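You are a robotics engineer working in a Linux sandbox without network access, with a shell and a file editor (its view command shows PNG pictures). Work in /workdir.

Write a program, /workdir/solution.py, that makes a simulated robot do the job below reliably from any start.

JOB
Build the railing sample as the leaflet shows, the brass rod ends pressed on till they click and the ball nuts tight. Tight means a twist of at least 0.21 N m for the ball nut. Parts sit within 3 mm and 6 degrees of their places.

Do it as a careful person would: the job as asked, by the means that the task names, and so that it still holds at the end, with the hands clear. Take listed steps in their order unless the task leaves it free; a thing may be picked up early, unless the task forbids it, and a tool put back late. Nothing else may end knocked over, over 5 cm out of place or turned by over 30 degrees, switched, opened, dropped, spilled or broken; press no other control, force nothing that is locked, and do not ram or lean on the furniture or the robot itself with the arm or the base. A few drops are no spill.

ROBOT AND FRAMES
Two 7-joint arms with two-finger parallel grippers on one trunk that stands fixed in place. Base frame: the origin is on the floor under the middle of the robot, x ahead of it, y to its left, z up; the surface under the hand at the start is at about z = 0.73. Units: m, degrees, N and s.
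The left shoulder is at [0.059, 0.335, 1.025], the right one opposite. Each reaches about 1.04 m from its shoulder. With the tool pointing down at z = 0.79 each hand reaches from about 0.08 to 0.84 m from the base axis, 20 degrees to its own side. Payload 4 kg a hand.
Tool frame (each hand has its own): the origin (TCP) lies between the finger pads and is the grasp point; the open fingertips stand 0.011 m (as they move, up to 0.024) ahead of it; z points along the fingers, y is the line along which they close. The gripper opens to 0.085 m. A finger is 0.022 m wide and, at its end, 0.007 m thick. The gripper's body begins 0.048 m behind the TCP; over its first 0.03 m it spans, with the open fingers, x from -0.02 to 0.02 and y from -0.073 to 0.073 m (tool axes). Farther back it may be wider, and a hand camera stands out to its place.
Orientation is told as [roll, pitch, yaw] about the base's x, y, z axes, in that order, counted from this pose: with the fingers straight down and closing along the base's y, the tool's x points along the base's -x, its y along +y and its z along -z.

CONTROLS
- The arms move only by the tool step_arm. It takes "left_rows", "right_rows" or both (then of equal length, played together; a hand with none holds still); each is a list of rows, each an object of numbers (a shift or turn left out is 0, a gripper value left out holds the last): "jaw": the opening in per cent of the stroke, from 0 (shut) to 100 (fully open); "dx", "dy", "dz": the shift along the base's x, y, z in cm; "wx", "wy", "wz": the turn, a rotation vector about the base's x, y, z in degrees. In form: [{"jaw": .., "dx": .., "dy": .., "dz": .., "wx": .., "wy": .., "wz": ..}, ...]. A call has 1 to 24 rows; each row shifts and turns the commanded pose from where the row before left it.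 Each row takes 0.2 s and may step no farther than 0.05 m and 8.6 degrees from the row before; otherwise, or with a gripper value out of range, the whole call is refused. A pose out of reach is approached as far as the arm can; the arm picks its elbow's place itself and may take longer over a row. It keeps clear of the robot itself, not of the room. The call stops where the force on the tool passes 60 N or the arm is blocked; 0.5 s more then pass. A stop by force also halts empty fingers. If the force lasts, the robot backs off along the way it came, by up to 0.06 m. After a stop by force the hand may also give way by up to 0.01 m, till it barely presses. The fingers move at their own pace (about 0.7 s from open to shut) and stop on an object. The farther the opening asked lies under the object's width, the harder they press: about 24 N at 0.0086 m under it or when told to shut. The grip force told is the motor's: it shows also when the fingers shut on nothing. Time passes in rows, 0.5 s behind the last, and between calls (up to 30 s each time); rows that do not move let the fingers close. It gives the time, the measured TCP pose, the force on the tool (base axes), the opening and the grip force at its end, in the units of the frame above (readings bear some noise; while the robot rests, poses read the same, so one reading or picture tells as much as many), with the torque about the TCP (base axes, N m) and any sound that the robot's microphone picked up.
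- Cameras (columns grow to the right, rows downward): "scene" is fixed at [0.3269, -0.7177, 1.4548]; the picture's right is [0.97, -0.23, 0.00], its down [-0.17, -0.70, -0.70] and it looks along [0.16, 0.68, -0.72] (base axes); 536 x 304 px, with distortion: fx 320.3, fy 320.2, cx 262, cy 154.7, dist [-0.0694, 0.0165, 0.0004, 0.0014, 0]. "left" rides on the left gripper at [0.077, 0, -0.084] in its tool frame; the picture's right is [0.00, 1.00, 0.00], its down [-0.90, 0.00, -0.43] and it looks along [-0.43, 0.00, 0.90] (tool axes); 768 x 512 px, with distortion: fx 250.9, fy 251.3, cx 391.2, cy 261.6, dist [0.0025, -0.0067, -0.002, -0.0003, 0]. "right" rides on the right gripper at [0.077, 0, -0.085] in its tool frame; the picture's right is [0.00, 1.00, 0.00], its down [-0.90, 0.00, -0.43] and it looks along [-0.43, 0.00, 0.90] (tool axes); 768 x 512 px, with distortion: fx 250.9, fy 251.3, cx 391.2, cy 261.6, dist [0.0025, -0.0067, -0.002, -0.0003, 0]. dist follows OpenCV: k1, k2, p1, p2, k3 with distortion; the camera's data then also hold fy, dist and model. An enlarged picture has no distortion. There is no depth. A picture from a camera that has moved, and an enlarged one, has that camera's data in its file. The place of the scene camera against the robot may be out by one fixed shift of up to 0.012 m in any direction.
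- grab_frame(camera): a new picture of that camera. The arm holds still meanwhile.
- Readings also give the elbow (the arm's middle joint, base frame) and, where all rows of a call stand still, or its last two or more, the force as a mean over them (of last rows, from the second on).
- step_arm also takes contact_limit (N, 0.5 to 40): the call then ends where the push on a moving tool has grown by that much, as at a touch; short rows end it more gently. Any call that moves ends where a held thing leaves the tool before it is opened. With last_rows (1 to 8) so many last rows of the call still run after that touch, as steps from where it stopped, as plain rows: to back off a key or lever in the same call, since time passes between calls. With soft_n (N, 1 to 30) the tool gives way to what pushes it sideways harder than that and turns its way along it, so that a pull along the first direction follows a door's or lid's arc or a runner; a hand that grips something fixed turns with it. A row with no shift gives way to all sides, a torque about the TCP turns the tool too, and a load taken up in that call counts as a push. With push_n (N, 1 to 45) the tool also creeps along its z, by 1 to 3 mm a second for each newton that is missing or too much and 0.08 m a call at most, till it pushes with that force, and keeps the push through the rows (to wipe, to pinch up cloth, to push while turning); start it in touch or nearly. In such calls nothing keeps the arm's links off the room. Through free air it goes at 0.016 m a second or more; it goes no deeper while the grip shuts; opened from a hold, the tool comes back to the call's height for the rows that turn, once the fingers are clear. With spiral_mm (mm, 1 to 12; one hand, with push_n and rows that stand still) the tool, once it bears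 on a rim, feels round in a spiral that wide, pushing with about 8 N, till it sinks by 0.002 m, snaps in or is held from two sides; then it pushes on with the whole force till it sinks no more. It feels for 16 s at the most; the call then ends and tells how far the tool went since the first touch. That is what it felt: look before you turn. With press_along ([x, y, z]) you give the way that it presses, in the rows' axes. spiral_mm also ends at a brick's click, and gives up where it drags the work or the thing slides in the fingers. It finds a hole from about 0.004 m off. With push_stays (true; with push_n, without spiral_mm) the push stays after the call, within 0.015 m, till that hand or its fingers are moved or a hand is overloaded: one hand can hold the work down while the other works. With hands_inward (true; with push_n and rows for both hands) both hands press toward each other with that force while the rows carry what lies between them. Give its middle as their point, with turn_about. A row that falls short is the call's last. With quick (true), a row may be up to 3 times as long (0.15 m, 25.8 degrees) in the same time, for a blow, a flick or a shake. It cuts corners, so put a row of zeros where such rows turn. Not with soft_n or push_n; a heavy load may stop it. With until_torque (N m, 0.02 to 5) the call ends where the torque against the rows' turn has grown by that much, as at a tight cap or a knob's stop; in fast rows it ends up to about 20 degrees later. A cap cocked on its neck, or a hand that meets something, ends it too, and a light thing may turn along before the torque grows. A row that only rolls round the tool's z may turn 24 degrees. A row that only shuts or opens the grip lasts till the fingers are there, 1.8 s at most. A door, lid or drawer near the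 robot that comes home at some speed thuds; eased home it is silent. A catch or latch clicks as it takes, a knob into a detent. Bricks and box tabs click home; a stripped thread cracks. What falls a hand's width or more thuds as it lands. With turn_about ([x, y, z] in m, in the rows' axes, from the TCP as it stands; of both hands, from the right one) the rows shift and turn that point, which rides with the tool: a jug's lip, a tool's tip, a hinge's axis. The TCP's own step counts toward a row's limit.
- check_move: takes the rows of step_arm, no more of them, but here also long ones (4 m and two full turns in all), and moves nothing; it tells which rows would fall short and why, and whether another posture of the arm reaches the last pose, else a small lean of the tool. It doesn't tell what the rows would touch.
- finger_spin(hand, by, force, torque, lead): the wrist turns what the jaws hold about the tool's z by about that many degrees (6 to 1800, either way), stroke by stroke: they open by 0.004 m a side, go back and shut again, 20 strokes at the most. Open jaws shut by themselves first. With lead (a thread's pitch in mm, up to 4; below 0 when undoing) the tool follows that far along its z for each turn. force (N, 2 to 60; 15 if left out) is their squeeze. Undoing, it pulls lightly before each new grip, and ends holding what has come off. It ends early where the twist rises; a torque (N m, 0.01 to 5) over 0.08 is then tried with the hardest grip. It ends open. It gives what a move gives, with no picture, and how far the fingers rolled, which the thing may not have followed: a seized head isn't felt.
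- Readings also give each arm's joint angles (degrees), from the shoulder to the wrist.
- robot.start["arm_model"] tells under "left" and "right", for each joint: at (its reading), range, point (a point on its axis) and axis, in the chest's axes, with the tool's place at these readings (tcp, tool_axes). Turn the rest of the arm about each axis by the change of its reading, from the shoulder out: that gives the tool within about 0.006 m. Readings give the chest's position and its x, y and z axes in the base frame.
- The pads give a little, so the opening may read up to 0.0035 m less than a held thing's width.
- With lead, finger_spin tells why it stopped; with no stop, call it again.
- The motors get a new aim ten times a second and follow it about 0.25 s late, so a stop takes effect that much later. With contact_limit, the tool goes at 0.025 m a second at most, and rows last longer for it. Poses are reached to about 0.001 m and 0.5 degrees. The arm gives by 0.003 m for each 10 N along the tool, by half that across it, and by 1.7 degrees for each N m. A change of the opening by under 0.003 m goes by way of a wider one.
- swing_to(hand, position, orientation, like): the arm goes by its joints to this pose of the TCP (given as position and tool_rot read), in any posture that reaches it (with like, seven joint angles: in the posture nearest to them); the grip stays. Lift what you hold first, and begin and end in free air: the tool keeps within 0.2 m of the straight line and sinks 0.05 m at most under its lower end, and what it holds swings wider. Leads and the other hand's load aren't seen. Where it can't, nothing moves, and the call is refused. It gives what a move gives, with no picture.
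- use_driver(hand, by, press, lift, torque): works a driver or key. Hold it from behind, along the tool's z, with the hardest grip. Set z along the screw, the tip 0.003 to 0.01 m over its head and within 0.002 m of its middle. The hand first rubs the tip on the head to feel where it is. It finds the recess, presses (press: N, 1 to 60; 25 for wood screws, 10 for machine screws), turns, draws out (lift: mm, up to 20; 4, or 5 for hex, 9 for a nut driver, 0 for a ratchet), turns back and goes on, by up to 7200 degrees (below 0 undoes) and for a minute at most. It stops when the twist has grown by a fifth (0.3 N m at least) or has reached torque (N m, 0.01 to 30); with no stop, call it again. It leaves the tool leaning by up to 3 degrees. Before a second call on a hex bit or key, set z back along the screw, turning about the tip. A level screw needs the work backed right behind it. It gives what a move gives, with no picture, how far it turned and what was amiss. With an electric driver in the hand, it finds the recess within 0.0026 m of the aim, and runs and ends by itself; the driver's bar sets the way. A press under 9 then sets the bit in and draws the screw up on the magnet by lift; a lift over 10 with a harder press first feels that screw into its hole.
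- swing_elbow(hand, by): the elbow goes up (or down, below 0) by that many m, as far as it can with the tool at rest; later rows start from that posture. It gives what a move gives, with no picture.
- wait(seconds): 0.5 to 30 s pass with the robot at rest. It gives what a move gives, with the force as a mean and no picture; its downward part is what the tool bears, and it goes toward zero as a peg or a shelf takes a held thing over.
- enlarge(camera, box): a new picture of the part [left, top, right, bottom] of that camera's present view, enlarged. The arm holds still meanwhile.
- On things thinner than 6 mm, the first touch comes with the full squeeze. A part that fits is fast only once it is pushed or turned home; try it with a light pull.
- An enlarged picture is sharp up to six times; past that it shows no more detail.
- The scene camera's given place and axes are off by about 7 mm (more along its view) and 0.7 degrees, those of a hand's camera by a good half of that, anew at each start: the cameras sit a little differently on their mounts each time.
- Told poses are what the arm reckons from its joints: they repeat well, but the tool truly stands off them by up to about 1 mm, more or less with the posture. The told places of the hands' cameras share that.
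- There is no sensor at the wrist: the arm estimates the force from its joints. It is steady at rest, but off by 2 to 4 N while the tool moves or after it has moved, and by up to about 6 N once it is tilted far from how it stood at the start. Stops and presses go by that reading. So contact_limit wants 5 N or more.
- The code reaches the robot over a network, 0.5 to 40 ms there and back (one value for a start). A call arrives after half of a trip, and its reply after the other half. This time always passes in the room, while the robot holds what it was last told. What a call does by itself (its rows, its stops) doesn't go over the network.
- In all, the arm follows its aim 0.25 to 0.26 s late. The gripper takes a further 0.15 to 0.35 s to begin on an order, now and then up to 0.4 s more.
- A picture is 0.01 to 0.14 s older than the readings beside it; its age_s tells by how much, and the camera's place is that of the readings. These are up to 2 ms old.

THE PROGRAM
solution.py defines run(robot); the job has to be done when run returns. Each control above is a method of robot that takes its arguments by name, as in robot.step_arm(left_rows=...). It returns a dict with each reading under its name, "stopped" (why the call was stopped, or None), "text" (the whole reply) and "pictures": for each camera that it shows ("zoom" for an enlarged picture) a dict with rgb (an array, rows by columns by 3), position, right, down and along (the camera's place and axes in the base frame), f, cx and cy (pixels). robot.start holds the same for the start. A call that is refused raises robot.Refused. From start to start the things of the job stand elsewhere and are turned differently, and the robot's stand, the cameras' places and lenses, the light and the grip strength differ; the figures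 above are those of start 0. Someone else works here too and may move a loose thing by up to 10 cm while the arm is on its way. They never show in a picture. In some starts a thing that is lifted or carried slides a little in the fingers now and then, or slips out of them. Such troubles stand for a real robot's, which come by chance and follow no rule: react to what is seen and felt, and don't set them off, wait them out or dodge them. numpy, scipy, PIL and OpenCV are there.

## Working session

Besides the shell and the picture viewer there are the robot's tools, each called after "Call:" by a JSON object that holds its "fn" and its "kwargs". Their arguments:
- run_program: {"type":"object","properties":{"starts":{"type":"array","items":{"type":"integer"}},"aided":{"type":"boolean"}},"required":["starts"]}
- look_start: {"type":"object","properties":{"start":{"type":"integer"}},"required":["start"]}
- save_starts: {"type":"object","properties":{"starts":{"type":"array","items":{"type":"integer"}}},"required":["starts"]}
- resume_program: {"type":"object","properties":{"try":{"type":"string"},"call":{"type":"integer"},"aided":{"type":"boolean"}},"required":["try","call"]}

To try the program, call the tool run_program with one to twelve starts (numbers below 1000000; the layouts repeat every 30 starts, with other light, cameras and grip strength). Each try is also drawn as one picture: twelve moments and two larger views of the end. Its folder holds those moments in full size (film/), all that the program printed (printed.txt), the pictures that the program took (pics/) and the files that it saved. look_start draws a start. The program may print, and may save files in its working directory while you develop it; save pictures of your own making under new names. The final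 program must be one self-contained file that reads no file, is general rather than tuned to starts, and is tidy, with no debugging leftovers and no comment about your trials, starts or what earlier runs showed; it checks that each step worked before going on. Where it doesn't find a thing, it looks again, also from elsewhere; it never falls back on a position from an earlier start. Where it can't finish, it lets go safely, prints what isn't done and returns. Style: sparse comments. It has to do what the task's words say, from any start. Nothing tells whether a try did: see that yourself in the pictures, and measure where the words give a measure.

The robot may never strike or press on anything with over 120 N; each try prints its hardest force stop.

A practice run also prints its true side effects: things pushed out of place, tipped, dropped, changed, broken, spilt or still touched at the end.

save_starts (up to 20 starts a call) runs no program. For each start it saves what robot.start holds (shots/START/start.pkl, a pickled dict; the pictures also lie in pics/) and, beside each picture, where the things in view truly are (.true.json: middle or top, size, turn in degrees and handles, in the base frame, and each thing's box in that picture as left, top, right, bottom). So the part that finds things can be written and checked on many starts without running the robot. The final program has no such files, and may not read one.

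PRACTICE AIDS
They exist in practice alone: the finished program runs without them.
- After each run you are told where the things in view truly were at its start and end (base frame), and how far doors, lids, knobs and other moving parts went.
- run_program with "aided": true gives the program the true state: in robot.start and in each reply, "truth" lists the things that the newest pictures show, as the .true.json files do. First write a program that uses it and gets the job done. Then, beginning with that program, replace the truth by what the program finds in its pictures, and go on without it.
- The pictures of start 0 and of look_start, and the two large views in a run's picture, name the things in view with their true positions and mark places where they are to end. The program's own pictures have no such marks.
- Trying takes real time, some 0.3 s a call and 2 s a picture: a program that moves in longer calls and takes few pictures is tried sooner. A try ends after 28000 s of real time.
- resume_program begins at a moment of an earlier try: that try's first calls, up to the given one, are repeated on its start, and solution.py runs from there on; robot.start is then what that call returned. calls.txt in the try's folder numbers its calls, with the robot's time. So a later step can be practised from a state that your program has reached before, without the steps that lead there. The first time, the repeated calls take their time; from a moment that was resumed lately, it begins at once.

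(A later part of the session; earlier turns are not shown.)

View /workdir/pics/a.png

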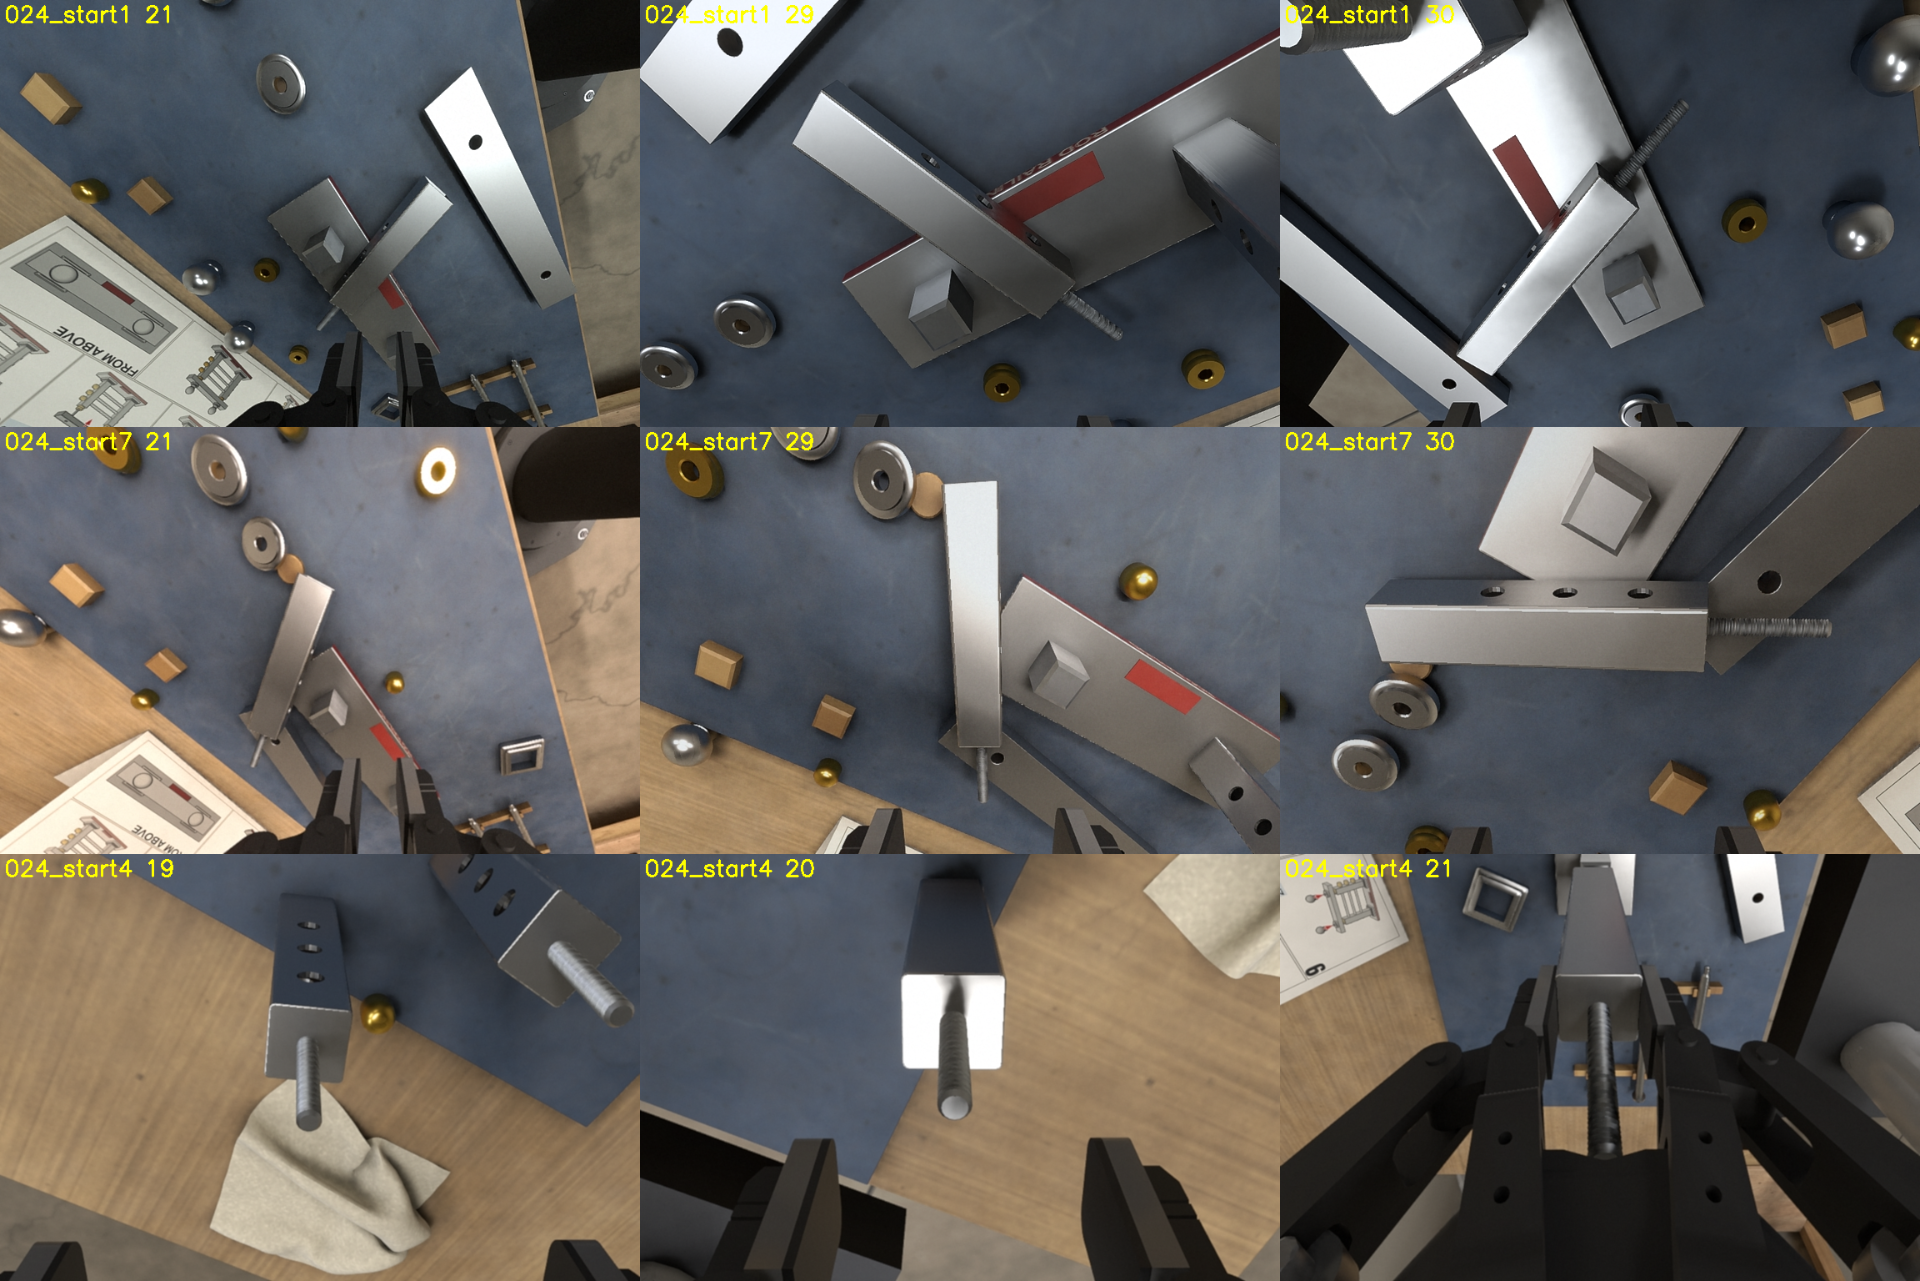

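```bash
cd /workdir; cat dev/mock.py; cat dev/k_vis.py
```

```text
"""Kinematic mock: tests planning on random layouts, with perfect vision."""
import sys, pickle, time, traceback
exec(open('/workdir/dev/clean.py').read())
np.set_printoptions(precision=3, suppress=True, linewidth=200)
START = pickle.load(open('/workdir/shots/0/start.pkl', 'rb'))
class Fake:
    class Refused(Exception): pass
    def __init__(s):
        s.start = START; s.chain = {h: Chain(START, h) for h in ('left', 'right')}
        s.q = {h: np.radians(START[h + '_joint angles']) for h in s.chain}; s.op = {h: .085 for h in s.chain}; s.t = 0; s.width = {h: 0 for h in s.chain}
        s.T = {h: pose(START[h + '_position'], Rotation.from_euler('xyz', START[h + '_tool_rot'], degrees=True).as_matrix() @ DOWN) for h in s.chain}; s.calls = s.pics = 0; s.tq = 0
    def reply(s, stopped=None):
        r = dict(stopped=stopped, text='heard: snap', t=s.t); s.calls += 1
        for h in s.chain:
            r.update({h + '_position': s.T[h][:3, 3].copy(), h + '_tool_rot': Rotation.from_matrix(s.T[h][:3, :3] @ DOWN).as_euler('xyz', degrees=True), h + '_opening': s.op[h], h + '_joint angles': np.degrees(s.q[h]), h + '_wrist_torque': [0, 0, .4 * (s.op[h] < .04)]})
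        return r
    def step_arm(s, left_rows=(), right_rows=(), **k):
        for h, rows in (('left', left_rows), ('right', right_rows)):
            assert len(rows) <= 24
            for r in rows:
                d = np.array([r.get(a, 0) for a in ('dx', 'dy', 'dz')]) / 100; w = np.array([r.get(a, 0) for a in ('wx', 'wy', 'wz')], float)
                assert np.linalg.norm(d) <= .05 and (np.linalg.norm(w) <= 8.6 or np.linalg.norm(w) < 24 and np.linalg.norm(np.cross(unit(w), s.T[h][:3, 2])) < .03), r
                if 'jaw' in r: s.op[h] = r['jaw'] * .00085 or s.width[h]; s.t += .4
                if not d.any() and not w.any(): continue
                T = pose(s.T[h][:3, 3] + d, Rotation.from_rotvec(w, degrees=True).as_matrix() @ s.T[h][:3, :3])
                q = s.chain[h].follow(s.q[h][None], T[None, None])[0, 0]
                if np.minimum(q - s.chain[h].low, s.chain[h].high - q).min() < 0: print('   LIMIT', h, np.degrees(s.q[h]).round(), np.degrees(q).round(), [f.name for f in traceback.extract_stack()[-7:-3]]); return s.reply('blocked')
                s.q[h], s.T[h] = q, T
        s.t += .2 * max(len(left_rows), len(right_rows)) + .5
        return s.reply()
    def wait(s, seconds): s.t += seconds; return s.reply()
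    def swing_to(s, hand, position, orientation, like):
        s.q[hand] = np.radians(like); s.T[hand] = pose(position, Rotation.from_euler('xyz', orientation, degrees=True).as_matrix() @ DOWN); s.t += 4; print('   swing', hand); return s.reply()
    def enlarge(s, camera, box):
        s.pics += 1; return dict(text='', pictures={'zoom': START['pictures'][camera]})
def weigh(views, kind, T, slant=0, close=False): return Thing(kind, T, .7)
def study(views, thing, mat): return Thing(thing.kind, thing.T, .7)
def regrip(view, tool, thing): return thing.grip
def locate(view, frame, T, reach): return T
def fit(views, shape, T, *a): return T
def support(*a): return .7
def layout(seed):
    g = np.random.default_rng(seed)
    P = pose([g.choice([.428, .478, .528, .578]), g.choice([-.09, -.04, .01, .06, .11]), PLATE]); mat = Thing('mat', shifted(P, [-.015, 0, MAT - PLATE]))
    fix = [Thing('plate', P), Thing('leaflet', shifted(mat.T, [.27 + g.uniform(-.04, .04), g.uniform(-.05, .05), -.01]) @ pose(R=turn(Z, g.uniform(-12, 12)))), Thing('rack', shifted(P, [-.061, .288, -.012]))]
    fix += [Thing('block', shifted(P, [.11, y, -.012])) for y in (-.21, -.28)]
    loose = [Thing('rod', fix[2].T @ s) for s in SLOTS] + [Thing('washer', shifted(P, [-.045, y, -.004])) for y in (-.2, -.27)]
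    for kind, n, xs, ys in (('rail', 1, (-.19, .12), (-.05, .2)), ('post', 2, (-.2, .2), (-.42, .03)), ('cover', 2, (-.17, .2), (0, .4)), ('nut', 2, (-.2, .21), (-.42, .03)), ('neck', 2, (-.2, .18), (-.42, .06)), ('end', 3, (-.2, .18), (-.42, .06))):
        while n:
            xy = P[:2, 3] + [g.uniform(*xs), g.uniform(*ys)]; tilt = 0
            if kind in ('post', 'nut', 'end', 'neck', 'cover') and g.random() < .06: tilt = RESTS[kind][-1][0]; xy = P[:2, 3] + ([g.uniform(-.15, .2), -g.uniform(.45, .58)] if g.random() < .6 else [g.uniform(.2, .3), -g.uniform(.25, .45)])
            yaw = g.uniform(0, 360) if kind != 'rail' else 90 + g.uniform(-20, 20)
            t = Thing(kind, resting(SHAPES[kind], turn(Z, yaw) @ turn(Y, tilt), xy, MAT)); e = inside(mat, t.cloud)
            if e.max() < 0: t.T = shifted(t.T, [0, 0, TABLE - MAT])
            elif inside(mat, t.middle) < .005: continue
            if cKDTree(np.vstack([o.cloud[:, :2] for o in fix + loose])).query(t.cloud[:, :2])[0].min() > .02: loose.append(t); n -= 1
    return P, mat, fix, loose
_unwind = Arm.unwind
def unwind(self, goals, points):
    q = np.radians(self.read('joint angles')); T, pts, _ = self.chain.forward(q[None])
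    ok = self.passes; self.passes = lambda *a: True; r = self.route(q, self.T, goals, points); self.passes = ok
    qs = self.chain.inverse(self.T[None], SWIVELS, np.ones(5))[0]
    print('   UNWIND', self.side, self.held and self.held.kind, [f.name for f in traceback.extract_stack()[-4:-2]], 'q', np.degrees(q).round(), 'from', coordinates(self.T)[:3].round(2), 'to', goals[0][0][:3, 3].round(2), len(goals), 'blocked' if r else 'joints',
          'elbow', [int(self.chain.room(k) > 3 and bool(self.route(k, self.T, goals, points))) for k in qs])
    return _unwind(self, goals, points)
Arm.unwind = unwind
def trial(seed):
    P, mat, fix, loose = layout(seed); robot = Fake(); t0 = time.process_time(); notes = []
    class J(Job):
        def explore(self):
            for arm in self.arms:
                self.use(arm); side = arm.chain.outward
                v = [self.look(arm, Thing('plate', P).box(.02), .38 if y % 180 == 0 else .34, [y]) for y in np.arange(0, 360, 90) * side]
                t = self.tiles(arm, P[:3, 3], (0.0, 0.17, 0.33, 0.5) if side > 0 else (0.05, 0.22, 0.39, 0.56))
                if not all(v) or len(t) < 4: notes.append(f'views {arm.side} {[bool(x) for x in v]} {len(t)}')
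            self.plate, self.mat, self.fixtures, self.loose = fix[0], mat, fix, loose; self.ground = Ground(mat, fix[0])
        def pick(self, plan, views):
            robot.width[plan.arm.side] = WIDTHS[plan.thing.kind]; super().pick(plan, views)
            if plan.cost > 8: notes.append(f'{plan.thing.kind} cost {plan.cost:.0f}')
        def push_rod(self, i):
            robot.width['left'] = 0; return super().push_rod(i)
        def set_down(self, arm, course):
            notes.append(f'restage {arm.held.kind} {(arm.held.middle - P[:3, 3]).round(2)} t{arm.held.T[2, 2]:.1f}'); super().set_down(arm, course)
        def hunt(self, kind): self.missed.pop(kind, None)
        def restage(self, thing, taker):
            try: super().restage(thing, taker)
            except Setback:
                print('   stuck', thing.kind, (thing.middle - P[:3, 3]).round(3), f't{thing.T[2, 2]:.1f}', [(o.kind, round(cKDTree(o.cloud[:, :2]).query(thing.middle[:2])[0] / MM)) for o in self.others(thing) if cKDTree(o.cloud[:, :2]).query(thing.middle[:2])[0] < .09], [len(self.aside(thing, (a, taker))[0]) for a in self.arms]); raise
    globals()['Job0'], globals()['Job'] = Job, J
    try: run(robot)
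    except Exception: traceback.print_exc()
    globals()['Job'] = Job0
    print(seed, P[:2, 3], f't {robot.t:.0f} calls {robot.calls} pics {robot.pics} cpu {time.process_time() - t0:.0f}', notes, flush=True)
if __name__ == '__main__':
    for s in sys.argv[1:]: trial(int(s))


def ring(radius, z, n=48):
    a = np.linspace(0, 2 * np.pi, n, endpoint=False)
    return np.c_[radius * np.cos(a), radius * np.sin(a), np.full(n, z)]


def rect(hx, hy, z, x=0.0, y=0.0):
    return np.array([[x + hx, y + hy, z], [x - hx, y + hy, z], [x - hx, y - hy, z], [x + hx, y - hy, z]], float)


def loop(points):
    return np.stack([points, np.roll(points, -1, axis=0)], axis=1)


def lathe(*profile):
    return np.vstack([ring(r, z) for r, z in profile])


def prism(*levels):
    """Edges of a stack of like polygons."""
    return np.vstack([loop(p) for p in levels] + [np.stack(pair, axis=1) for pair in zip(levels, levels[1:])])


def hidden(planes, eye, points):
    """Which points the convex body hides from the eye."""
    a = planes[:, :3] @ eye + planes[:, 3]
    b = points @ planes[:, :3].T + planes[:, 3]
    t = a / np.where(a == b, 1e-12, a - b)
    enter = np.where((a > 0) & (b <= 0), t, 0).max(axis=1)
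    leave = np.where((a <= 0) & (b > 0), t, 1).min(axis=1)
    return ~((a > 0) & (b > 0)).any(axis=1) & (0 < enter) & (enter < leave)


class Shape:
    """A part in mm: convex bodies seen by their outline, convex blocks seen by their edges, and marks."""

    def __init__(self, bodies=(), blocks=(), marks=()):
        self.bodies = [np.asarray(b) * MM for b in bodies]
        self.marks = np.vstack([np.empty((0, 2, 3)), *blocks, *marks]) * MM
        solids = self.bodies + [b.reshape(-1, 3) * MM for b in blocks]
        hulls = [ConvexHull(solid[::3] if len(solid) > 90 else solid) for solid in solids]
        self.planes = [np.unique(hull.equations.round(7), axis=0) + [0, 0, 0, 0.15 * MM] for hull in hulls]
        self.solids, self.vertices = solids, np.vstack(solids)
        self.low, self.high = self.vertices.min(axis=0), self.vertices.max(axis=0)
        self.middle, self.radius = (self.low + self.high) / 2, np.linalg.norm(self.high - self.low) / 2
        self.corners = np.array(np.meshgrid(*zip(self.low, self.high))).reshape(3, -1).T

    @cached_property
    def cloud(self):
        """Points on the surface, some 5 mm apart."""
        points = []
        for solid, planes in zip(self.solids, self.planes):
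            spans = zip(solid.min(axis=0), solid.max(axis=0))
            grid = np.array(np.meshgrid(*[np.linspace(a, b, min(3 + 2 * int((b - a) / 0.011), 45)) for a, b in spans])).reshape(3, -1).T
            depth = (grid @ planes[:, :3].T + planes[:, 3]).max(axis=1)
            points.append(grid[(depth < 1.5 * MM) & (depth > -3 * MM)])
        return np.vstack(points)

    def clearance(self, poses, points, enough=0.03):
        """How near the points come to the shape in any of these poses."""
        least = enough
        for T in poses:
            near = points[(np.abs(points - apply(T, self.middle)) < np.abs(T[:3, :3]) @ (self.high - self.middle) + least).all(axis=1)]
            local = (near - T[:3, 3]) @ T[:3, :3]
            for solid, planes in zip(self.solids, self.planes):
                close = local[((local > solid.min(axis=0) - enough) & (local < solid.max(axis=0) + enough)).all(axis=1)]
                least = (close @ planes[:, :3].T + planes[:, 3]).max(axis=1).min(initial=least)
            if least < 0:
                break
        return least

    def hides(self, eye, points):
        return np.any([hidden(planes, eye, points) for planes in self.planes], axis=0)

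    def contour(self, eye, count):
        """Points and tangents along what shows from the eye, in the part's frame."""
        segments = [self.marks]
        for body in self.bodies:
            ahead = unit(body.mean(axis=0) - eye)
            side = unit(np.cross(ahead, np.eye(3)[np.argmin(np.abs(ahead))]))
            rays = (body - eye) @ np.array([side, np.cross(ahead, side), ahead]).T
            hull = cv2.convexHull((1000 * rays[:, :2] / rays[:, 2:]).astype(np.float32), returnPoints=False)
            segments.append(loop(body[hull.ravel()]))
        a, b = np.vstack(segments).swapaxes(0, 1)
        lengths = np.linalg.norm(unit(b - eye) - unit(a - eye), axis=1)
        ends = np.cumsum(lengths)
        at = (np.arange(count) + 0.5) / count * ends[-1]
        k = np.searchsorted(ends, at)
        points = b[k] + (a - b)[k] * ((ends[k] - at) / lengths[k])[:, None]
        shown = ~self.hides(eye, points)
        return points[shown], unit(b - a)[k][shown]

    def halo(self, eye, count, gap):
        """Points and tangents along a line that runs round the silhouette at this gap."""
        points, tangents = self.contour(eye, count)
        across = unit(np.cross(tangents, points - eye))
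        points, tangents, across = np.r_[points, points], np.r_[tangents, tangents], np.r_[across, -across]
        outside = ~np.any([self.hides(eye, 3 * (points + d * across) - 2 * eye) for d in (0.5 * MM, 1.5 * gap)], axis=0)
        return (points + gap * across)[outside], tangents[outside]


def sample(image, uv):
    uv = uv.astype(np.float32)
    flat = uv.reshape(len(uv), -1, 2)
    values = cv2.remap(image, flat[..., 0], flat[..., 1], cv2.INTER_LINEAR, borderMode=cv2.BORDER_REPLICATE)
    return values.reshape(uv.shape[:-1] + image.shape[2:])


def directions(image, faint):
    """Edge directions with the angle doubled, so that their sign drops out; length 1 for a clear edge."""
    gx, gy = (cv2.Sobel(image, cv2.CV_32F, *d, scale=1 / 8) for d in ((1, 0), (0, 1)))
    xx, yy, xy = (product @ np.ones(3, np.float32) for product in (gx * gx, gy * gy, gx * gy))
    return np.dstack([xx - yy, 2 * xy]) / (xx + yy + faint ** 2)[..., None]


def pattern(normals):
    """The doubled directions of a contour, weighted so that its rarer directions count as much as the common ones."""
    weights = (normals @ inv(normals.T @ normals + 0.15 * len(normals) * np.eye(2)) * normals).sum(axis=1)
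    u, v = normals.T
    return (np.c_[u * u - v * v, 2 * u * v] * (weights / weights.sum())[:, None]).astype(np.float32)


class View:
    """An undistorted picture, its camera pose and the things that may stand in its way."""

    def __init__(self, picture, mount=np.eye(4), hands=()):
        axes = Rotation.from_matrix(np.array([picture['right'], picture['down'], picture['along']]).T).as_matrix()
        self.told = pose(picture['position'], axes)
        self.T = self.told @ mount
        self.f, self.centre = picture['f'], np.array([picture['cx'], picture['cy']])
        self.rgb = np.ascontiguousarray(picture['rgb'])
        self.size = np.array(self.rgb.shape[1::-1])
        self.hands = self.blockers = list(hands)
        self.blurred = {}

    def among(self, things):
        self.blockers = self.hands + [(thing.shape, thing.T) for thing in things]
        return self

    @cached_property
    def tone(self):
        return cv2.GaussianBlur(np.sqrt(self.rgb.astype(np.float32) + 8), (0, 0), 1.0)

    @cached_property
    def edges(self):
        return directions(self.tone, 4 * self.grain)

    @cached_property
    def grain(self):
        slopes = np.dstack([cv2.Sobel(self.tone, cv2.CV_32F, *d, scale=1 / 8)[::3, ::3] for d in ((1, 0), (0, 1))])
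        return float(np.percentile(np.linalg.norm(slopes, axis=2), 40)) + 0.005

    @property
    def eye(self):
        return self.T[:3, 3]

    def pixels(self, local):
        return self.centre + self.f * local[..., :2] / np.maximum(local[..., 2:], 1e-3)

    def project(self, points):
        return self.pixels(apply(inv(self.T), points))

    def on_level(self, uv, z):
        rays = np.c_[(np.reshape(uv, (-1, 2)) - self.centre) / self.f, np.ones(np.size(uv) // 2)] @ self.T[:3, :3].T
        return self.eye + rays * ((z - self.eye[2]) / np.minimum(rays[:, 2], -1e-3))[:, None]

    def shows(self, points, border=3):
        uv = self.project(points)
        shown = ((uv > border) & (uv < self.size - 1 - border)).all(axis=1)
        rays = unit(points - self.eye)
        for shape, T in self.blockers:
            middle = apply(T, shape.middle) - self.eye
            near = shown & ((rays @ middle) ** 2 > middle @ middle - shape.radius ** 2)
            if near.any():
                shown[near] = ~shape.hides(apply(inv(T), self.eye), apply(inv(T), points[near]))
        return shown

    def outline(self, shape, T, count, gap=0.0):
        """The shown points of a part's contour, their normals in the picture, and the share that shows."""
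        eye = apply(inv(T), self.eye)
        points, tangents = shape.halo(eye, count, gap) if gap else shape.contour(eye, count)
        shown = self.shows(apply(T, points))
        points, tangents = points[shown], tangents[shown]
        along = unit(self.project(apply(T, points + tangents * 0.1 * MM)) - self.project(apply(T, points)))
        return points, along[:, ::-1] * [1, -1], shown.mean() if len(shown) else 0.0

    def scale(self, point):
        return self.f / max(apply(inv(self.T), point)[2], 0.02)

    def match(self, shape, T, reach, count=400):
        """For points of the contour, the nearest clear edge across it."""
        points, normals, _ = self.outline(shape, T, count)
        if not len(points):
            return points, normals, np.empty(0), np.empty(0)
        uv = self.project(apply(T, points))
        wide = max(reach * self.scale(apply(T, shape.middle)), 2.0)
        steps = np.arange(-np.ceil(wide) - 2, np.ceil(wide) + 3)
        line = uv[:, None] + steps[:, None] * normals[:, None]
        along = (normals[:, ::-1] * [-1, 1])[:, None]
        profile = sum(sample(self.tone, line + k * along) for k in (-2, 0, 2)) / 3
        slope = np.linalg.norm(profile[:, 2:] - profile[:, :-2], axis=2) / 2
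        before, here, after = slope[:, :-2], slope[:, 1:-1], slope[:, 2:]
        clear = here ** 2 / (here ** 2 + (4 * self.grain) ** 2)
        merit = clear * here ** 0.2 * np.exp(-(steps[2:-2] / wide) ** 2) * ((here >= before) & (here > after))
        k = (np.arange(len(uv)), merit.argmax(axis=1))
        offset = steps[2:-2][k[1]] + np.clip(0.5 * (after[k] - before[k]) / np.maximum(2 * here[k] - before[k] - after[k], 1e-6), -1, 1)
        return points, normals, (uv * normals).sum(axis=1) + offset, clear[k] * (merit[k] > 0)

    def clutter(self, shape, T):
        """How much of the ground just outside the silhouette has strong edges along it."""
        points, normals, _ = self.outline(shape, T, 120, 4 / self.scale(apply(T, shape.middle)))
        if len(points) < 8:
            return 0.0
        edges = sample(self.edges, self.project(apply(T, points)))
        return float((edges * np.linalg.norm(edges, axis=1, keepdims=True) ** 4 * pattern(normals)).sum())

    def agreement(self, shape, T, shifts=np.zeros((1, 3)), blur=0.4 * MM, count=240):
        """How well edges in the picture run along the contour, for each shift of the part, and how much of it shows."""
        points, normals, share = self.outline(shape, T, count)
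        if len(points) < 8:
            return np.zeros(len(shifts)), 0.0
        sigma = round(max(blur * self.scale(apply(T, shape.middle)), 0.5) * 2) / 2
        if sigma not in self.blurred:
            self.blurred[sigma] = cv2.GaussianBlur(self.edges, (0, 0), sigma) * np.sqrt(1 + (sigma / 2) ** 2)
        R = self.T[:3, :3]
        local = ((apply(T, points) - self.eye) @ R).astype(np.float32) + (shifts @ R).astype(np.float32)[:, None]
        return np.tensordot(sample(self.blurred[sigma], self.pixels(local)), pattern(normals)), share


def nudge(x):
    return pose(x[:3], Rotation.from_rotvec(x[3:6]).as_matrix())


def adjust(sights, model, sigma, reaches):
    """Robust fit of contours: sights pairs views with shapes, model(x) gives their poses, sigma how free each x is."""
    x = np.zeros(len(sigma))
    for reach in reaches:
        matches = [(view, view.scale(apply(T, shape.middle)) * reach / 4, *view.match(shape, T, reach))
                   for (view, shape), T in zip(sights, model(x * sigma))]
        weight = np.concatenate([match[-1] for match in matches])

        def misfit(x):
            return np.concatenate([((view.project(apply(T, points)) * normals).sum(axis=1) - target) / scale
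                                   for (view, scale, points, normals, target, _), T in zip(matches, model(x * sigma))])

        r = misfit(x)
        J = np.array([(misfit(x + d) - r) / 1e-3 for d in 1e-3 * np.eye(len(x))]).T
        step = np.zeros(len(x))
        for k in range(8):
            w = 0.1 * weight / (1 + (r + J @ step) ** 2 / (9 if k < 2 else 1)) ** (1 if k < 5 else 2)
            step = -np.linalg.solve(J.T @ (w[:, None] * J) + np.eye(len(x)), J.T @ (w * r) + x)
        x = x + step
    near = np.abs(r + J @ step) < 1.5
    return x * sigma, float((weight * near).sum() / max(len(weight), 1))


def fit(views, shape, T, pivot, free, reaches):
    """Fits a part's pose; free tells how far it may shift (mm) along and turn (degrees) about the pivot's axes."""
    rest = inv(pivot) @ T
    sigma = np.r_[np.multiply(free[:3], MM), np.radians(free[3:])]
    x, _ = adjust([(view, shape) for view in views], lambda x: [pivot @ nudge(x) @ rest] * len(views), sigma, np.multiply(reaches, MM))
    return pivot @ nudge(x) @ rest


def support(views, shape, T):
    """How well the pictures bear a pose out, from 0 to 1."""
    scores, shares = np.array([np.r_[view.agreement(shape, T)] for view in views]).T
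    return float(scores @ shares / (shares.sum() + 0.1))


def seek(views, shape, poses, shifts, blur):
    """The best of these poses, with the best of these shifts."""
    scores = np.array([sum(np.multiply(*view.agreement(shape, T, shifts, blur, 120)) for view in views) for T in poses])
    best, shift = np.unravel_index(scores.argmax(), scores.shape)
    return shifted(poses[best], shifts[shift])
```

```bash
cd /workdir; grep  '  plan' runs/024_start1/log.txt | cut -c1-190 | sed -n 1,24p; for s in 0 3 9; do echo "== $s"; grep -n 'PRINT' runs/024_start$s/log.txt | cut -c1-150; grep 'twist\|UNWIND' runs/024_start$s/log.txt | tr '\n' ' '; echo; done
```

```text
    67 c40 p18   plan right post  [ 395.3 -260.2  843. ] (0, 45, 2, 46)
    67 c40 p18   plan left post  [ 395.3 -260.2  843. ] (0, 45, 1, 46)
    67 c40 p18   plan right post  [ 539.1 -324.5  843. ] (1, 45, 1, 46)
    67 c40 p18   plan left post  [ 539.1 -324.5  843. ] (3, 45, 1, 46)
   106 c45 p20   plan left post  [ 396.1 -261.3  843. ] (0, 45, 1, 46)
   134 c61 p24   plan right post  [ 539.1 -324.5  843. ] (1, 45, 1, 46)
   134 c61 p24   plan left post  [ 539.1 -324.5  843. ] (3, 45, 1, 46)
   156 c66 p26   plan right post  [ 539.1 -324.2  843. ] (1, 45, 1, 46)
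   210 c93 p32   plan right post  [504.1  22.8 768.7] None
   210 c93 p32   plan left post  [504.1  22.8 768.7] None
   210 c93 p32   plan right post spare [504.1  22.8 768.7] None
   210 c93 p32   plan left post spare [504.1  22.8 768.7] None
   210 c93 p32   plan right post spare [504.1  22.8 768.7] None
   210 c93 p32   plan left post spare [504.1  22.8 768.7] None
   225 c101 p35   plan right post  [504.1  22.8 768.7] None
   225 c101 p35   plan left post  [504.1  22.8 768.7] None
   225 c101 p35   plan right post spare [504.1  22.8 768.7] None
   225 c101 p35   plan left post spare [504.1  22.8 768.7] None
   225 c101 p35   plan right post spare [504.1  22.8 768.7] None
   225 c101 p35   plan left post spare [504.1  22.8 768.7] None
   241 c109 p38   plan right post  [504.2  22.9 768.8] None
   241 c109 p38   plan left post  [504.2  22.9 768.8] None
   241 c109 p38   plan right post spare [504.2  22.9 768.8] None
   241 c109 p38   plan left post spare [504.2  22.9 768.8] None
== 0
36:   187 c94 p32 PRINT cover 1: the cover does not lie as it seemed to
121:   519 c273 p63 PRINT end 2: the end slipped out
242:  1169 c611 p117 PRINT the sample is built
   996 c527 p111   twist 0.29   1009 c537 p111   twist -0.05   1149 c597 p116   twist 0.26   1162 c607 p116   twist -0.04 
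== 3
157:   630 c354 p73 PRINT neck 1: the fingers missed the neck
171:   680 c386 p81 PRINT neck 2: the neck is not where it seemed to be
247:  1155 c611 p109 PRINT the sample is built
   976 c530 p104   twist 0.71    989 c540 p104   twist 0.08   1132 c597 p108   twist 0.66   1144 c607 p108   twist 0.03 
== 9
47:   270 c127 p38 PRINT cover 2: the cover does not lie as it seemed to
53:   287 c136 p41 PRINT cover 2: there is no way to grip the cover
73:   359 c163 p51 PRINT cover 2: the cover is not where it seemed to be
119:   573 c267 p72 PRINT rod 3: the rod cannot be placed in this grip
273:  1351 c669 p128 PRINT the sample is built
  1178 c590 p123   twist 0.25   1191 c600 p123   twist -0.04   1330 c655 p127   twist 0.28   1344 c665 p127   twist -0.07 
```

```bash
cd /workdir; sed -n 28,42p runs/024_start0/log.txt | cut -c1-170; echo ...;  sed -n 112,135p runs/024_start0/log.txt | cut -c1-170; echo == 3; sed -n 150,182p runs/024_start3/log.txt | cut -c1-170; echo == 9; sed -n 40,84p runs/024_start9/log.txt | cut -c1-170; echo ...; sed -n 110,130p runs/024_start9/log.txt | cut -c1-170
```

```text
   171 c88 p30 INSTALL cover 0 cpu 44
   171 c88 p30   plan left cover  [551.7 383.8 749. ] (0, 40, 4, 68)
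   171 c88 p30   plan right cover  [551.7 383.8 749. ] (0, 40, 1, 68)
   171 c88 p30   plan left cover  [531.5 130.8 749. ] (0, 40, 1, 68)
   171 c88 p30   plan right cover  [531.5 130.8 749. ] None
   175 c90 p31   weigh cover [30] 0.74 moved [ 0.5 -1.8 -0.1] err [-0.8 -1.  -0.1] tilt 0/0
   175 c90 p31   plan right cover  [552.2 382.  748.9] (0, 40, 1, 68)
   187 c94 p32   weigh cover [30, 31] 0.50 moved [ 0.  -0.1  0.1] err [-0.8 -1.1 -0. ] tilt 0/0
   187 c94 p32 PRINT cover 1: the cover does not lie as it seemed to
   190 c96 p32   plan left cover  [531.5 130.8 749. ] (0, 40, 1, 68)
   190 c96 p32   plan right cover  [531.5 130.8 749. ] None
   202 c100 p33   gauge left 32 moved [0.8 1.4] yaw 0.17 sup 0.81 top [ 0.3 -0.3] top [-0.3  0.1]
   205 c102 p34   weigh cover [33] 0.91 moved [-0.4  0.  -0. ] err [-0.9  0.8 -0. ] tilt 0/0
   205 c102 p34   plan left cover  [531.1 130.8 749. ] (0, 40, 1, 68)
   213 c106 p35   weigh cover [33, 34] 0.89 moved [ 0.1  0.1 -0.3] err [-0.7  0.9 -0.3] tilt 0/0
...
   504 c264 p61   gauge right 60 moved [-0.3 -0.5] yaw -0.04 sup 0.78 top [-0.1 -0.8] top [0.5 0.1]
   504 c264 p61   shown end 60 0.61 err [138.6 127.4  56.6] tilt 90/0
   504 c264 p61 INSTALL end 1 cpu 66
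   504 c264 p61   plan right end  [ 606.9 -300.   752.6] (0, 30, 10, 36)
   504 c264 p61   plan right end  [ 287.4 -224.2  752.5] (0, 30, 6, 36)
   508 c266 p62   weigh end [61] 0.82 moved [-0.4 -1.  -0. ] err [-1.5 -1.   0.6] tilt 0/0
   508 c266 p62   plan right end  [ 606.5 -301.   752.6] (0, 30, 10, 36)
   513 c269 p63   weigh end [61, 62] 0.83 moved [ 0.1  0.1 -0.2] err [-1.5 -0.9  0.4] tilt 0/0
   516 c271 p63   advance True gap 0.4 off [-0.3 -0.6  0.4] F [-0.4  0.5 -0.9] 
   519 c273 p63 PRINT end 2: the end slipped out
   563 c299 p74   hunt end [('end', np.float64(0.63), 'err [-0.6 -0.2  0.5] tilt 0/0'), ('end', np.float64(0.57), 'err [-2.1 -0.1 -0.3] tilt 8/90')]
   563 c299 p74   plan right end  [ 287.4 -224.2  752.5] (0, 30, 6, 36)
   574 c302 p75   gauge right 74 moved [0.3 0.4] yaw -0.01 sup 0.78 top [ 0.8 -1.1] top [ 0.5 -0.1]
   579 c304 p76   weigh end [75] 0.95 moved [-0.7  0.2 -0. ] err [-1.3  0.1  0.5] tilt 0/0
   579 c304 p76   plan right end  [ 286.7 -223.9  752.5] (0, 30, 6, 36)
   582 c307 p77   weigh end [75, 76] 1.01 moved [-0.1  0.1 -0.1] err [-1.4  0.1  0.4] tilt 0/0
   586 c309 p77   advance True gap 0.1 off [-0.6 -0.2  0.1] F [ 1.4  2.6 -0.4] 
   604 c317 p77   advance True gap 0.8 off [-0.1  0.8  0.5] F [-1.1  2.5 -0.6] stop
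   604 c318 p78   regrip end 77 shift [0.2 0.2 0.1] turn [-0.  0.  0.] sup 0.40>0.43 err [ 0.5  0.2 -0.7] tilt 90/90
   610 c323 p78   reply ['heard: snap']
   610 c323 p78   squeeze 1 gap 242.4 3.8 -1.8
   611 c324 p78   squeeze 1 gap 242.3 5.7 -4.7
   612 c325 p78   squeeze -2 gap 242.4 2.2 -0.7
   624 c331 p79   gauge right 78 moved [-0.2 -0.3] yaw -0.05 sup 0.80 top [-0.1 -0.8] top [0.3 0.1]
== 3
   616 c346 p71   plan right neck  [ 624.6 -180.1  749. ] (0, 0, 4, 41)
   616 c346 p71   plan left neck  [ 624.6 -180.1  749. ] (4, 15, 1, 41)
   621 c348 p72   weigh neck [71] 0.86 moved [ 0.2 -0.6  0. ] err [ 1.   0.2 -0. ] tilt 0/0
   621 c348 p72   plan right neck  [ 582.  -283.8  749. ] (0, 0, 12, 41)
   624 c351 p73   weigh neck [71, 72] 0.89 moved [0.  0.  0.1] err [1.1 0.3 0. ] tilt 0/0
   628 c353 p73   advance True gap -1.0 off [-0.2 -0.1 -1. ] F [0.7 0.9 1.5] 
   630 c354 p73   reply ['stopped in row 2 (right hand): the held thing left the tool; the commanded pose is now the measured one']
   630 c354 p73 PRINT neck 1: the fingers missed the neck
   633 c357 p73   plan right neck  [ 624.6 -180.1  749. ] (0, 0, 4, 41)
   633 c357 p73   plan left neck  [ 624.6 -180.1  749. ] (4, 15, 1, 41)
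   638 c359 p74   gauge right 73 moved [ 0.1 -0.3] yaw 0.03 sup 0.79 top [-0.2 -0.2] top [ 0.7 -0.1]
   642 c361 p75   weigh neck [74] 0.87 moved [ 0.5 -1.   0. ] err [ 1.1 -0.1 -0. ] tilt 0/0
   642 c361 p75   plan right neck  [ 625.1 -181.1  749. ] (0, 0, 4, 41)
   645 c364 p76   weigh neck [74, 75] 0.92 moved [-0.1  0.   0. ] err [ 1.  -0.1  0. ] tilt 0/0
   650 c368 p76   advance True gap -0.0 off [-0.1  0.1 -0. ] F [1.8 0.  0.2] 
   657 c372 p77   regrip neck 76 shift [-0.1  0.4 -0.1] turn [-0.  0. -0.] sup 0.54>0.66 err [ 1.2 -0.4 -0.2] tilt 0/0
   664 c376 p77   advance True gap 0.1 off [0.2 0.5 0.1] F [ 1.2 -1.3  3.9] 
   668 c380 p78   gauge right 77 moved [-0.3  0.3] yaw -0.00 sup 0.81 top [-0.1 -0.2] top [ 0.6 -0.3]
   668 c380 p78   shown neck 77 0.68 err [ 0.2 -0.3 -0.2] tilt 0/0
   668 c380 p78 INSTALL neck 1 cpu 87
   680 c386 p81   study neck [78, 79, 80] 0.00 True err [ 52.1 -62.2   5.9] tilt 90/0
   680 c386 p81 PRINT neck 2: the neck is not where it seemed to be
   693 c394 p84   hunt neck [('neck', np.float64(0.78), 'err [ 0.9 -0.4  0.1] tilt 0/0')]
   693 c394 p84   plan right neck  [ 534.9 -220.4  749.1] (0, 0, 12, 41)
   693 c394 p84   plan left neck  [ 534.9 -220.4  749.1] (3, 15, 4, 41)
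   698 c396 p85   gauge right 84 moved [-0.1 -0.1] yaw 0.05 sup 0.79 top [0.3 0.1] top [-0.2  0.4]
   701 c398 p86   weigh neck [85] 0.86 moved [-0.5  0.3  0. ] err [ 0.5 -0.   0.1] tilt 0/0
   701 c398 p86   plan right neck  [ 534.5 -220.   749.1] (0, 0, 12, 41)
   704 c401 p87   weigh neck [85, 86] 0.92 moved [-0. -0.  0.] err [ 0.5 -0.1  0.1] tilt 0/0
   708 c403 p87   advance True gap 0.1 off [0.4 0.1 0.1] F [0.  0.1 0.8] 
   714 c407 p88   regrip neck 87 shift [ 0.1  0.1 -0.2] turn [0.  0.1 0. ] sup 0.77>0.77 err [-0.7  0.5  0.4] tilt 0/0
   720 c411 p88   advance True gap 0.4 off [ 0.3 -0.1  0.4] F [ 0.5 -0.2  6.2] 
   732 c416 p89   gauge right 88 moved [0.1 0. ] yaw 0.00 sup 0.81 top [-0.1 -0.2] top [ 0.5 -0.2]
== 9
   220 c109 p31   shown cover 30 0.47 err [-0.1 -0.7  0.3] tilt 0/0
   220 c109 p31 INSTALL cover 1 cpu 48
   241 c117 p34   study cover [31, 32, 33] 0.79 False err [0.1 0.2 0.3] tilt 16/16
   241 c117 p34   plan left cover spare [725.1 224.2 746.3] (6, 20, 1, 68)
   262 c124 p37   study cover [34, 35, 36] 0.73 False err [0.1 0.2 0.2] tilt 16/16
   262 c124 p37   plan left cover spare [725.1 224.2 746.2] (6, 20, 1, 68)
   270 c127 p38   weigh cover [34, 35, 36, 37] 0.55 moved [ 0. -0.  0.] err [-50.9 -29.8   9.2] tilt 16/0
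   270 c127 p38 PRINT cover 2: the cover does not lie as it seemed to
   287 c136 p41   study cover [38, 39, 40] 0.32 False err [-64.3 -38.3  11.8] tilt 92/0
   287 c136 p41   plan left cover spare [711.7 215.7 748.8] None
   287 c136 p41   plan right cover spare [711.7 215.7 748.8] None
   287 c136 p41   plan left cover spare [711.7 215.7 748.8] None
   287 c136 p41   plan right cover spare [711.7 215.7 748.8] None
   287 c136 p41 PRINT cover 2: there is no way to grip the cover
   309 c145 p44   study cover [41, 42, 43] 0.31 True err [-55.7 -31.7  19. ] tilt 90/0
   309 c145 p44   plan left cover  [720.3 222.3 756. ] (0, 40, 1, 68)
   309 c145 p44   plan right cover  [720.3 222.3 756. ] (0, 40, 1, 68)
   316 c147 p45   gauge left 44 moved [0.3 0.2] yaw -0.03 sup 0.78 top [-0.4 -0.7] top [0.2 0.2]
   320 c149 p46   weigh cover [45] 0.10 moved [1.6 7.6 0. ] err [-54.1 -24.1  19. ] tilt 90/0
   328 c152 p47   weigh cover [45, 46] 0.18 moved [ 2.   7.8 -0.1] err [-53.8 -23.9  19. ] tilt 90/0
   332 c154 p48   weigh cover [45, 46, 47] 0.13 moved [ 2.   4.3 -0. ] err [-53.8 -27.4  19. ] tilt 90/0
   332 c154 p48   study cover [45, 46, 47] 0.30 True err [-64.2 -19.5  19. ] tilt 90/0
   332 c154 p48   plan left cover  [711.8 234.5 756. ] None
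   332 c154 p48   plan left cover  [711.8 234.5 756. ] None
   332 c154 p48   plan right cover  [711.8 234.5 756. ] None
   332 c154 p48   plan left cover spare [711.8 234.5 756. ] None
   332 c154 p48   plan right cover spare [711.8 234.5 756. ] None
   332 c154 p48   plan left cover spare [711.8 234.5 756. ] None
   332 c154 p48   plan right cover spare [711.8 234.5 756. ] (11, 135, 1, 68)
   346 c158 p49   weigh cover [48] 0.04 moved [ 1.  -2.9  0. ] err [-63.2 -22.4  19. ] tilt 90/0
   355 c161 p50   weigh cover [48, 49] 0.09 moved [-6.4  1.8  0. ] err [-70.6 -17.6  19. ] tilt 90/0
   359 c163 p51   weigh cover [48, 49, 50] 0.14 moved [-6.4 -7.7  0. ] err [-70.5 -27.1  19. ] tilt 90/0
   359 c163 p51   study cover [48, 49, 50] 0.25 False err [-70.7 -22.3  25.5] tilt 78/0
   359 c163 p51 PRINT cover 2: the cover is not where it seemed to be
   390 c174 p54   hunt cover [('cover', np.float64(0.52), 'err [ 0.7 -1.  -1.4] tilt 170/0')]
   405 c180 p57   study cover [54, 55, 56] 0.71 True err [ 0.3 -0.4  0.2] tilt 0/0
   405 c180 p57   plan left cover  [776.3 253.6 737.2] (0, 40, 2, 68)
   405 c180 p57   plan right cover  [776.3 253.6 737.2] None
   415 c183 p58   gauge left 57 moved [0.1 0.1] yaw -0.02 sup 0.80 top [ 0.7 -0.1] top [0.1 0.3]
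   419 c185 p59   weigh cover [58] 0.51 moved [2.  0.6 0. ] err [2.3 0.2 0.2] tilt 0/0
   419 c185 p59   plan left cover  [778.3 254.2 737.2] (0, 40, 2, 68)
   430 c189 p60   weigh cover [58, 59] 0.67 moved [-2.1 -0.4  0. ] err [ 0.3 -0.2  0.2] tilt 0/0
   435 c193 p60   advance True gap -0.6 off [-0.   0.6 -0.6] F [1.3 0.  3.1] 
   449 c198 p61   regrip cover 60 shift [-0.   0.4  0. ] turn [0.  0.1 0. ] sup 0.68>0.71 err [ 0.6  0.6 -0.1] tilt 0/0
   455 c202 p61   advance True gap -0.3 off [-0.3 -0.9 -0.3] F [1. 1. 2.] 
...
   555 c255 p69   advance True gap -0.3 off [-0.9 -0.3  0.2] F [-1.7  5.1  3.4] 
   560 c258 p70   gauge left 69 moved [-0.1 -0.2] yaw -0.06 sup 0.79 top [-0.5 -0.1] top [0.4 0.1]
   560 c258 p70   shown rod 69 0.56 err [0.2 0.4 1.3] tilt 90/90
   560 c258 p70 INSTALL rod 2 cpu 88
   560 c258 p70   plan left rod  [527.8 197.4 759. ] (3, 110, 1, 26)
   563 c260 p71   weigh rod [70] 0.58 moved [-0.3  0.1  0. ] err [ 0.6  0.6 -0. ] tilt 90/90
   563 c260 p71   plan left rod  [527.6 197.6 759. ] (3, 110, 1, 26)
   567 c263 p72   weigh rod [70, 71] 0.62 moved [-0.1  0.3  0.1] err [0.4 0.9 0.1] tilt 90/90
   570 c265 p72   advance True gap -0.1 off [-0.4 -0.5 -0.1] F [-0.1  0.2  2. ] 
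   573 c267 p72 PRINT rod 3: the rod cannot be placed in this grip
   577 c270 p73   regrip rod 72 shift [0.1 0.2 0.4] turn [0.  0.2 0. ] sup 0.63>0.67 err [-0.1  0.5 -0.1] tilt 91/91
   582 c275 p73   advance True gap 0.1 off [0.7 0.1 0.1] F [ 0.  -0.6  4.3] stop
   585 c277 p73   plan left rod  [633.7 189.3 748.9] (3, 110, 1, 26)
   594 c280 p74   gauge left 73 moved [ 0.3 -0.1] yaw -0.03 sup 0.81 top [ 0.  -0.4] top [0.2 0.3]
   598 c282 p75   weigh rod [74] 0.50 moved [ 3.  -0.5  0. ] err [ 2.7 -0.2 -0.1] tilt 91/91
   598 c282 p75   plan left rod  [636.7 188.8 748.9] (3, 110, 1, 26)
   607 c286 p76   weigh rod [74, 75] 0.53 moved [ 0.4  1.6 -0.1] err [ 3.1  1.4 -0.1] tilt 91/91
   610 c288 p76   advance True gap 0.6 off [0.2 0.3 0.6] F [0.5 0.1 1.9] 
   614 c292 p77   regrip rod 76 shift [-0.1 -0.2 -0.1] turn [0.  0.  0.1] sup 0.47>0.49 err [0.8 0.9 0.2] tilt 90/90
   628 c297 p77   advance True gap -2.5 off [ 0.2 -2.5 -0.4] F [0.1 3.3 2.4] 
   637 c304 p77   advance True gap -0.8 off [ 0.6 -0.8 -0.2] F [-1.3  5.   3.2] 
```

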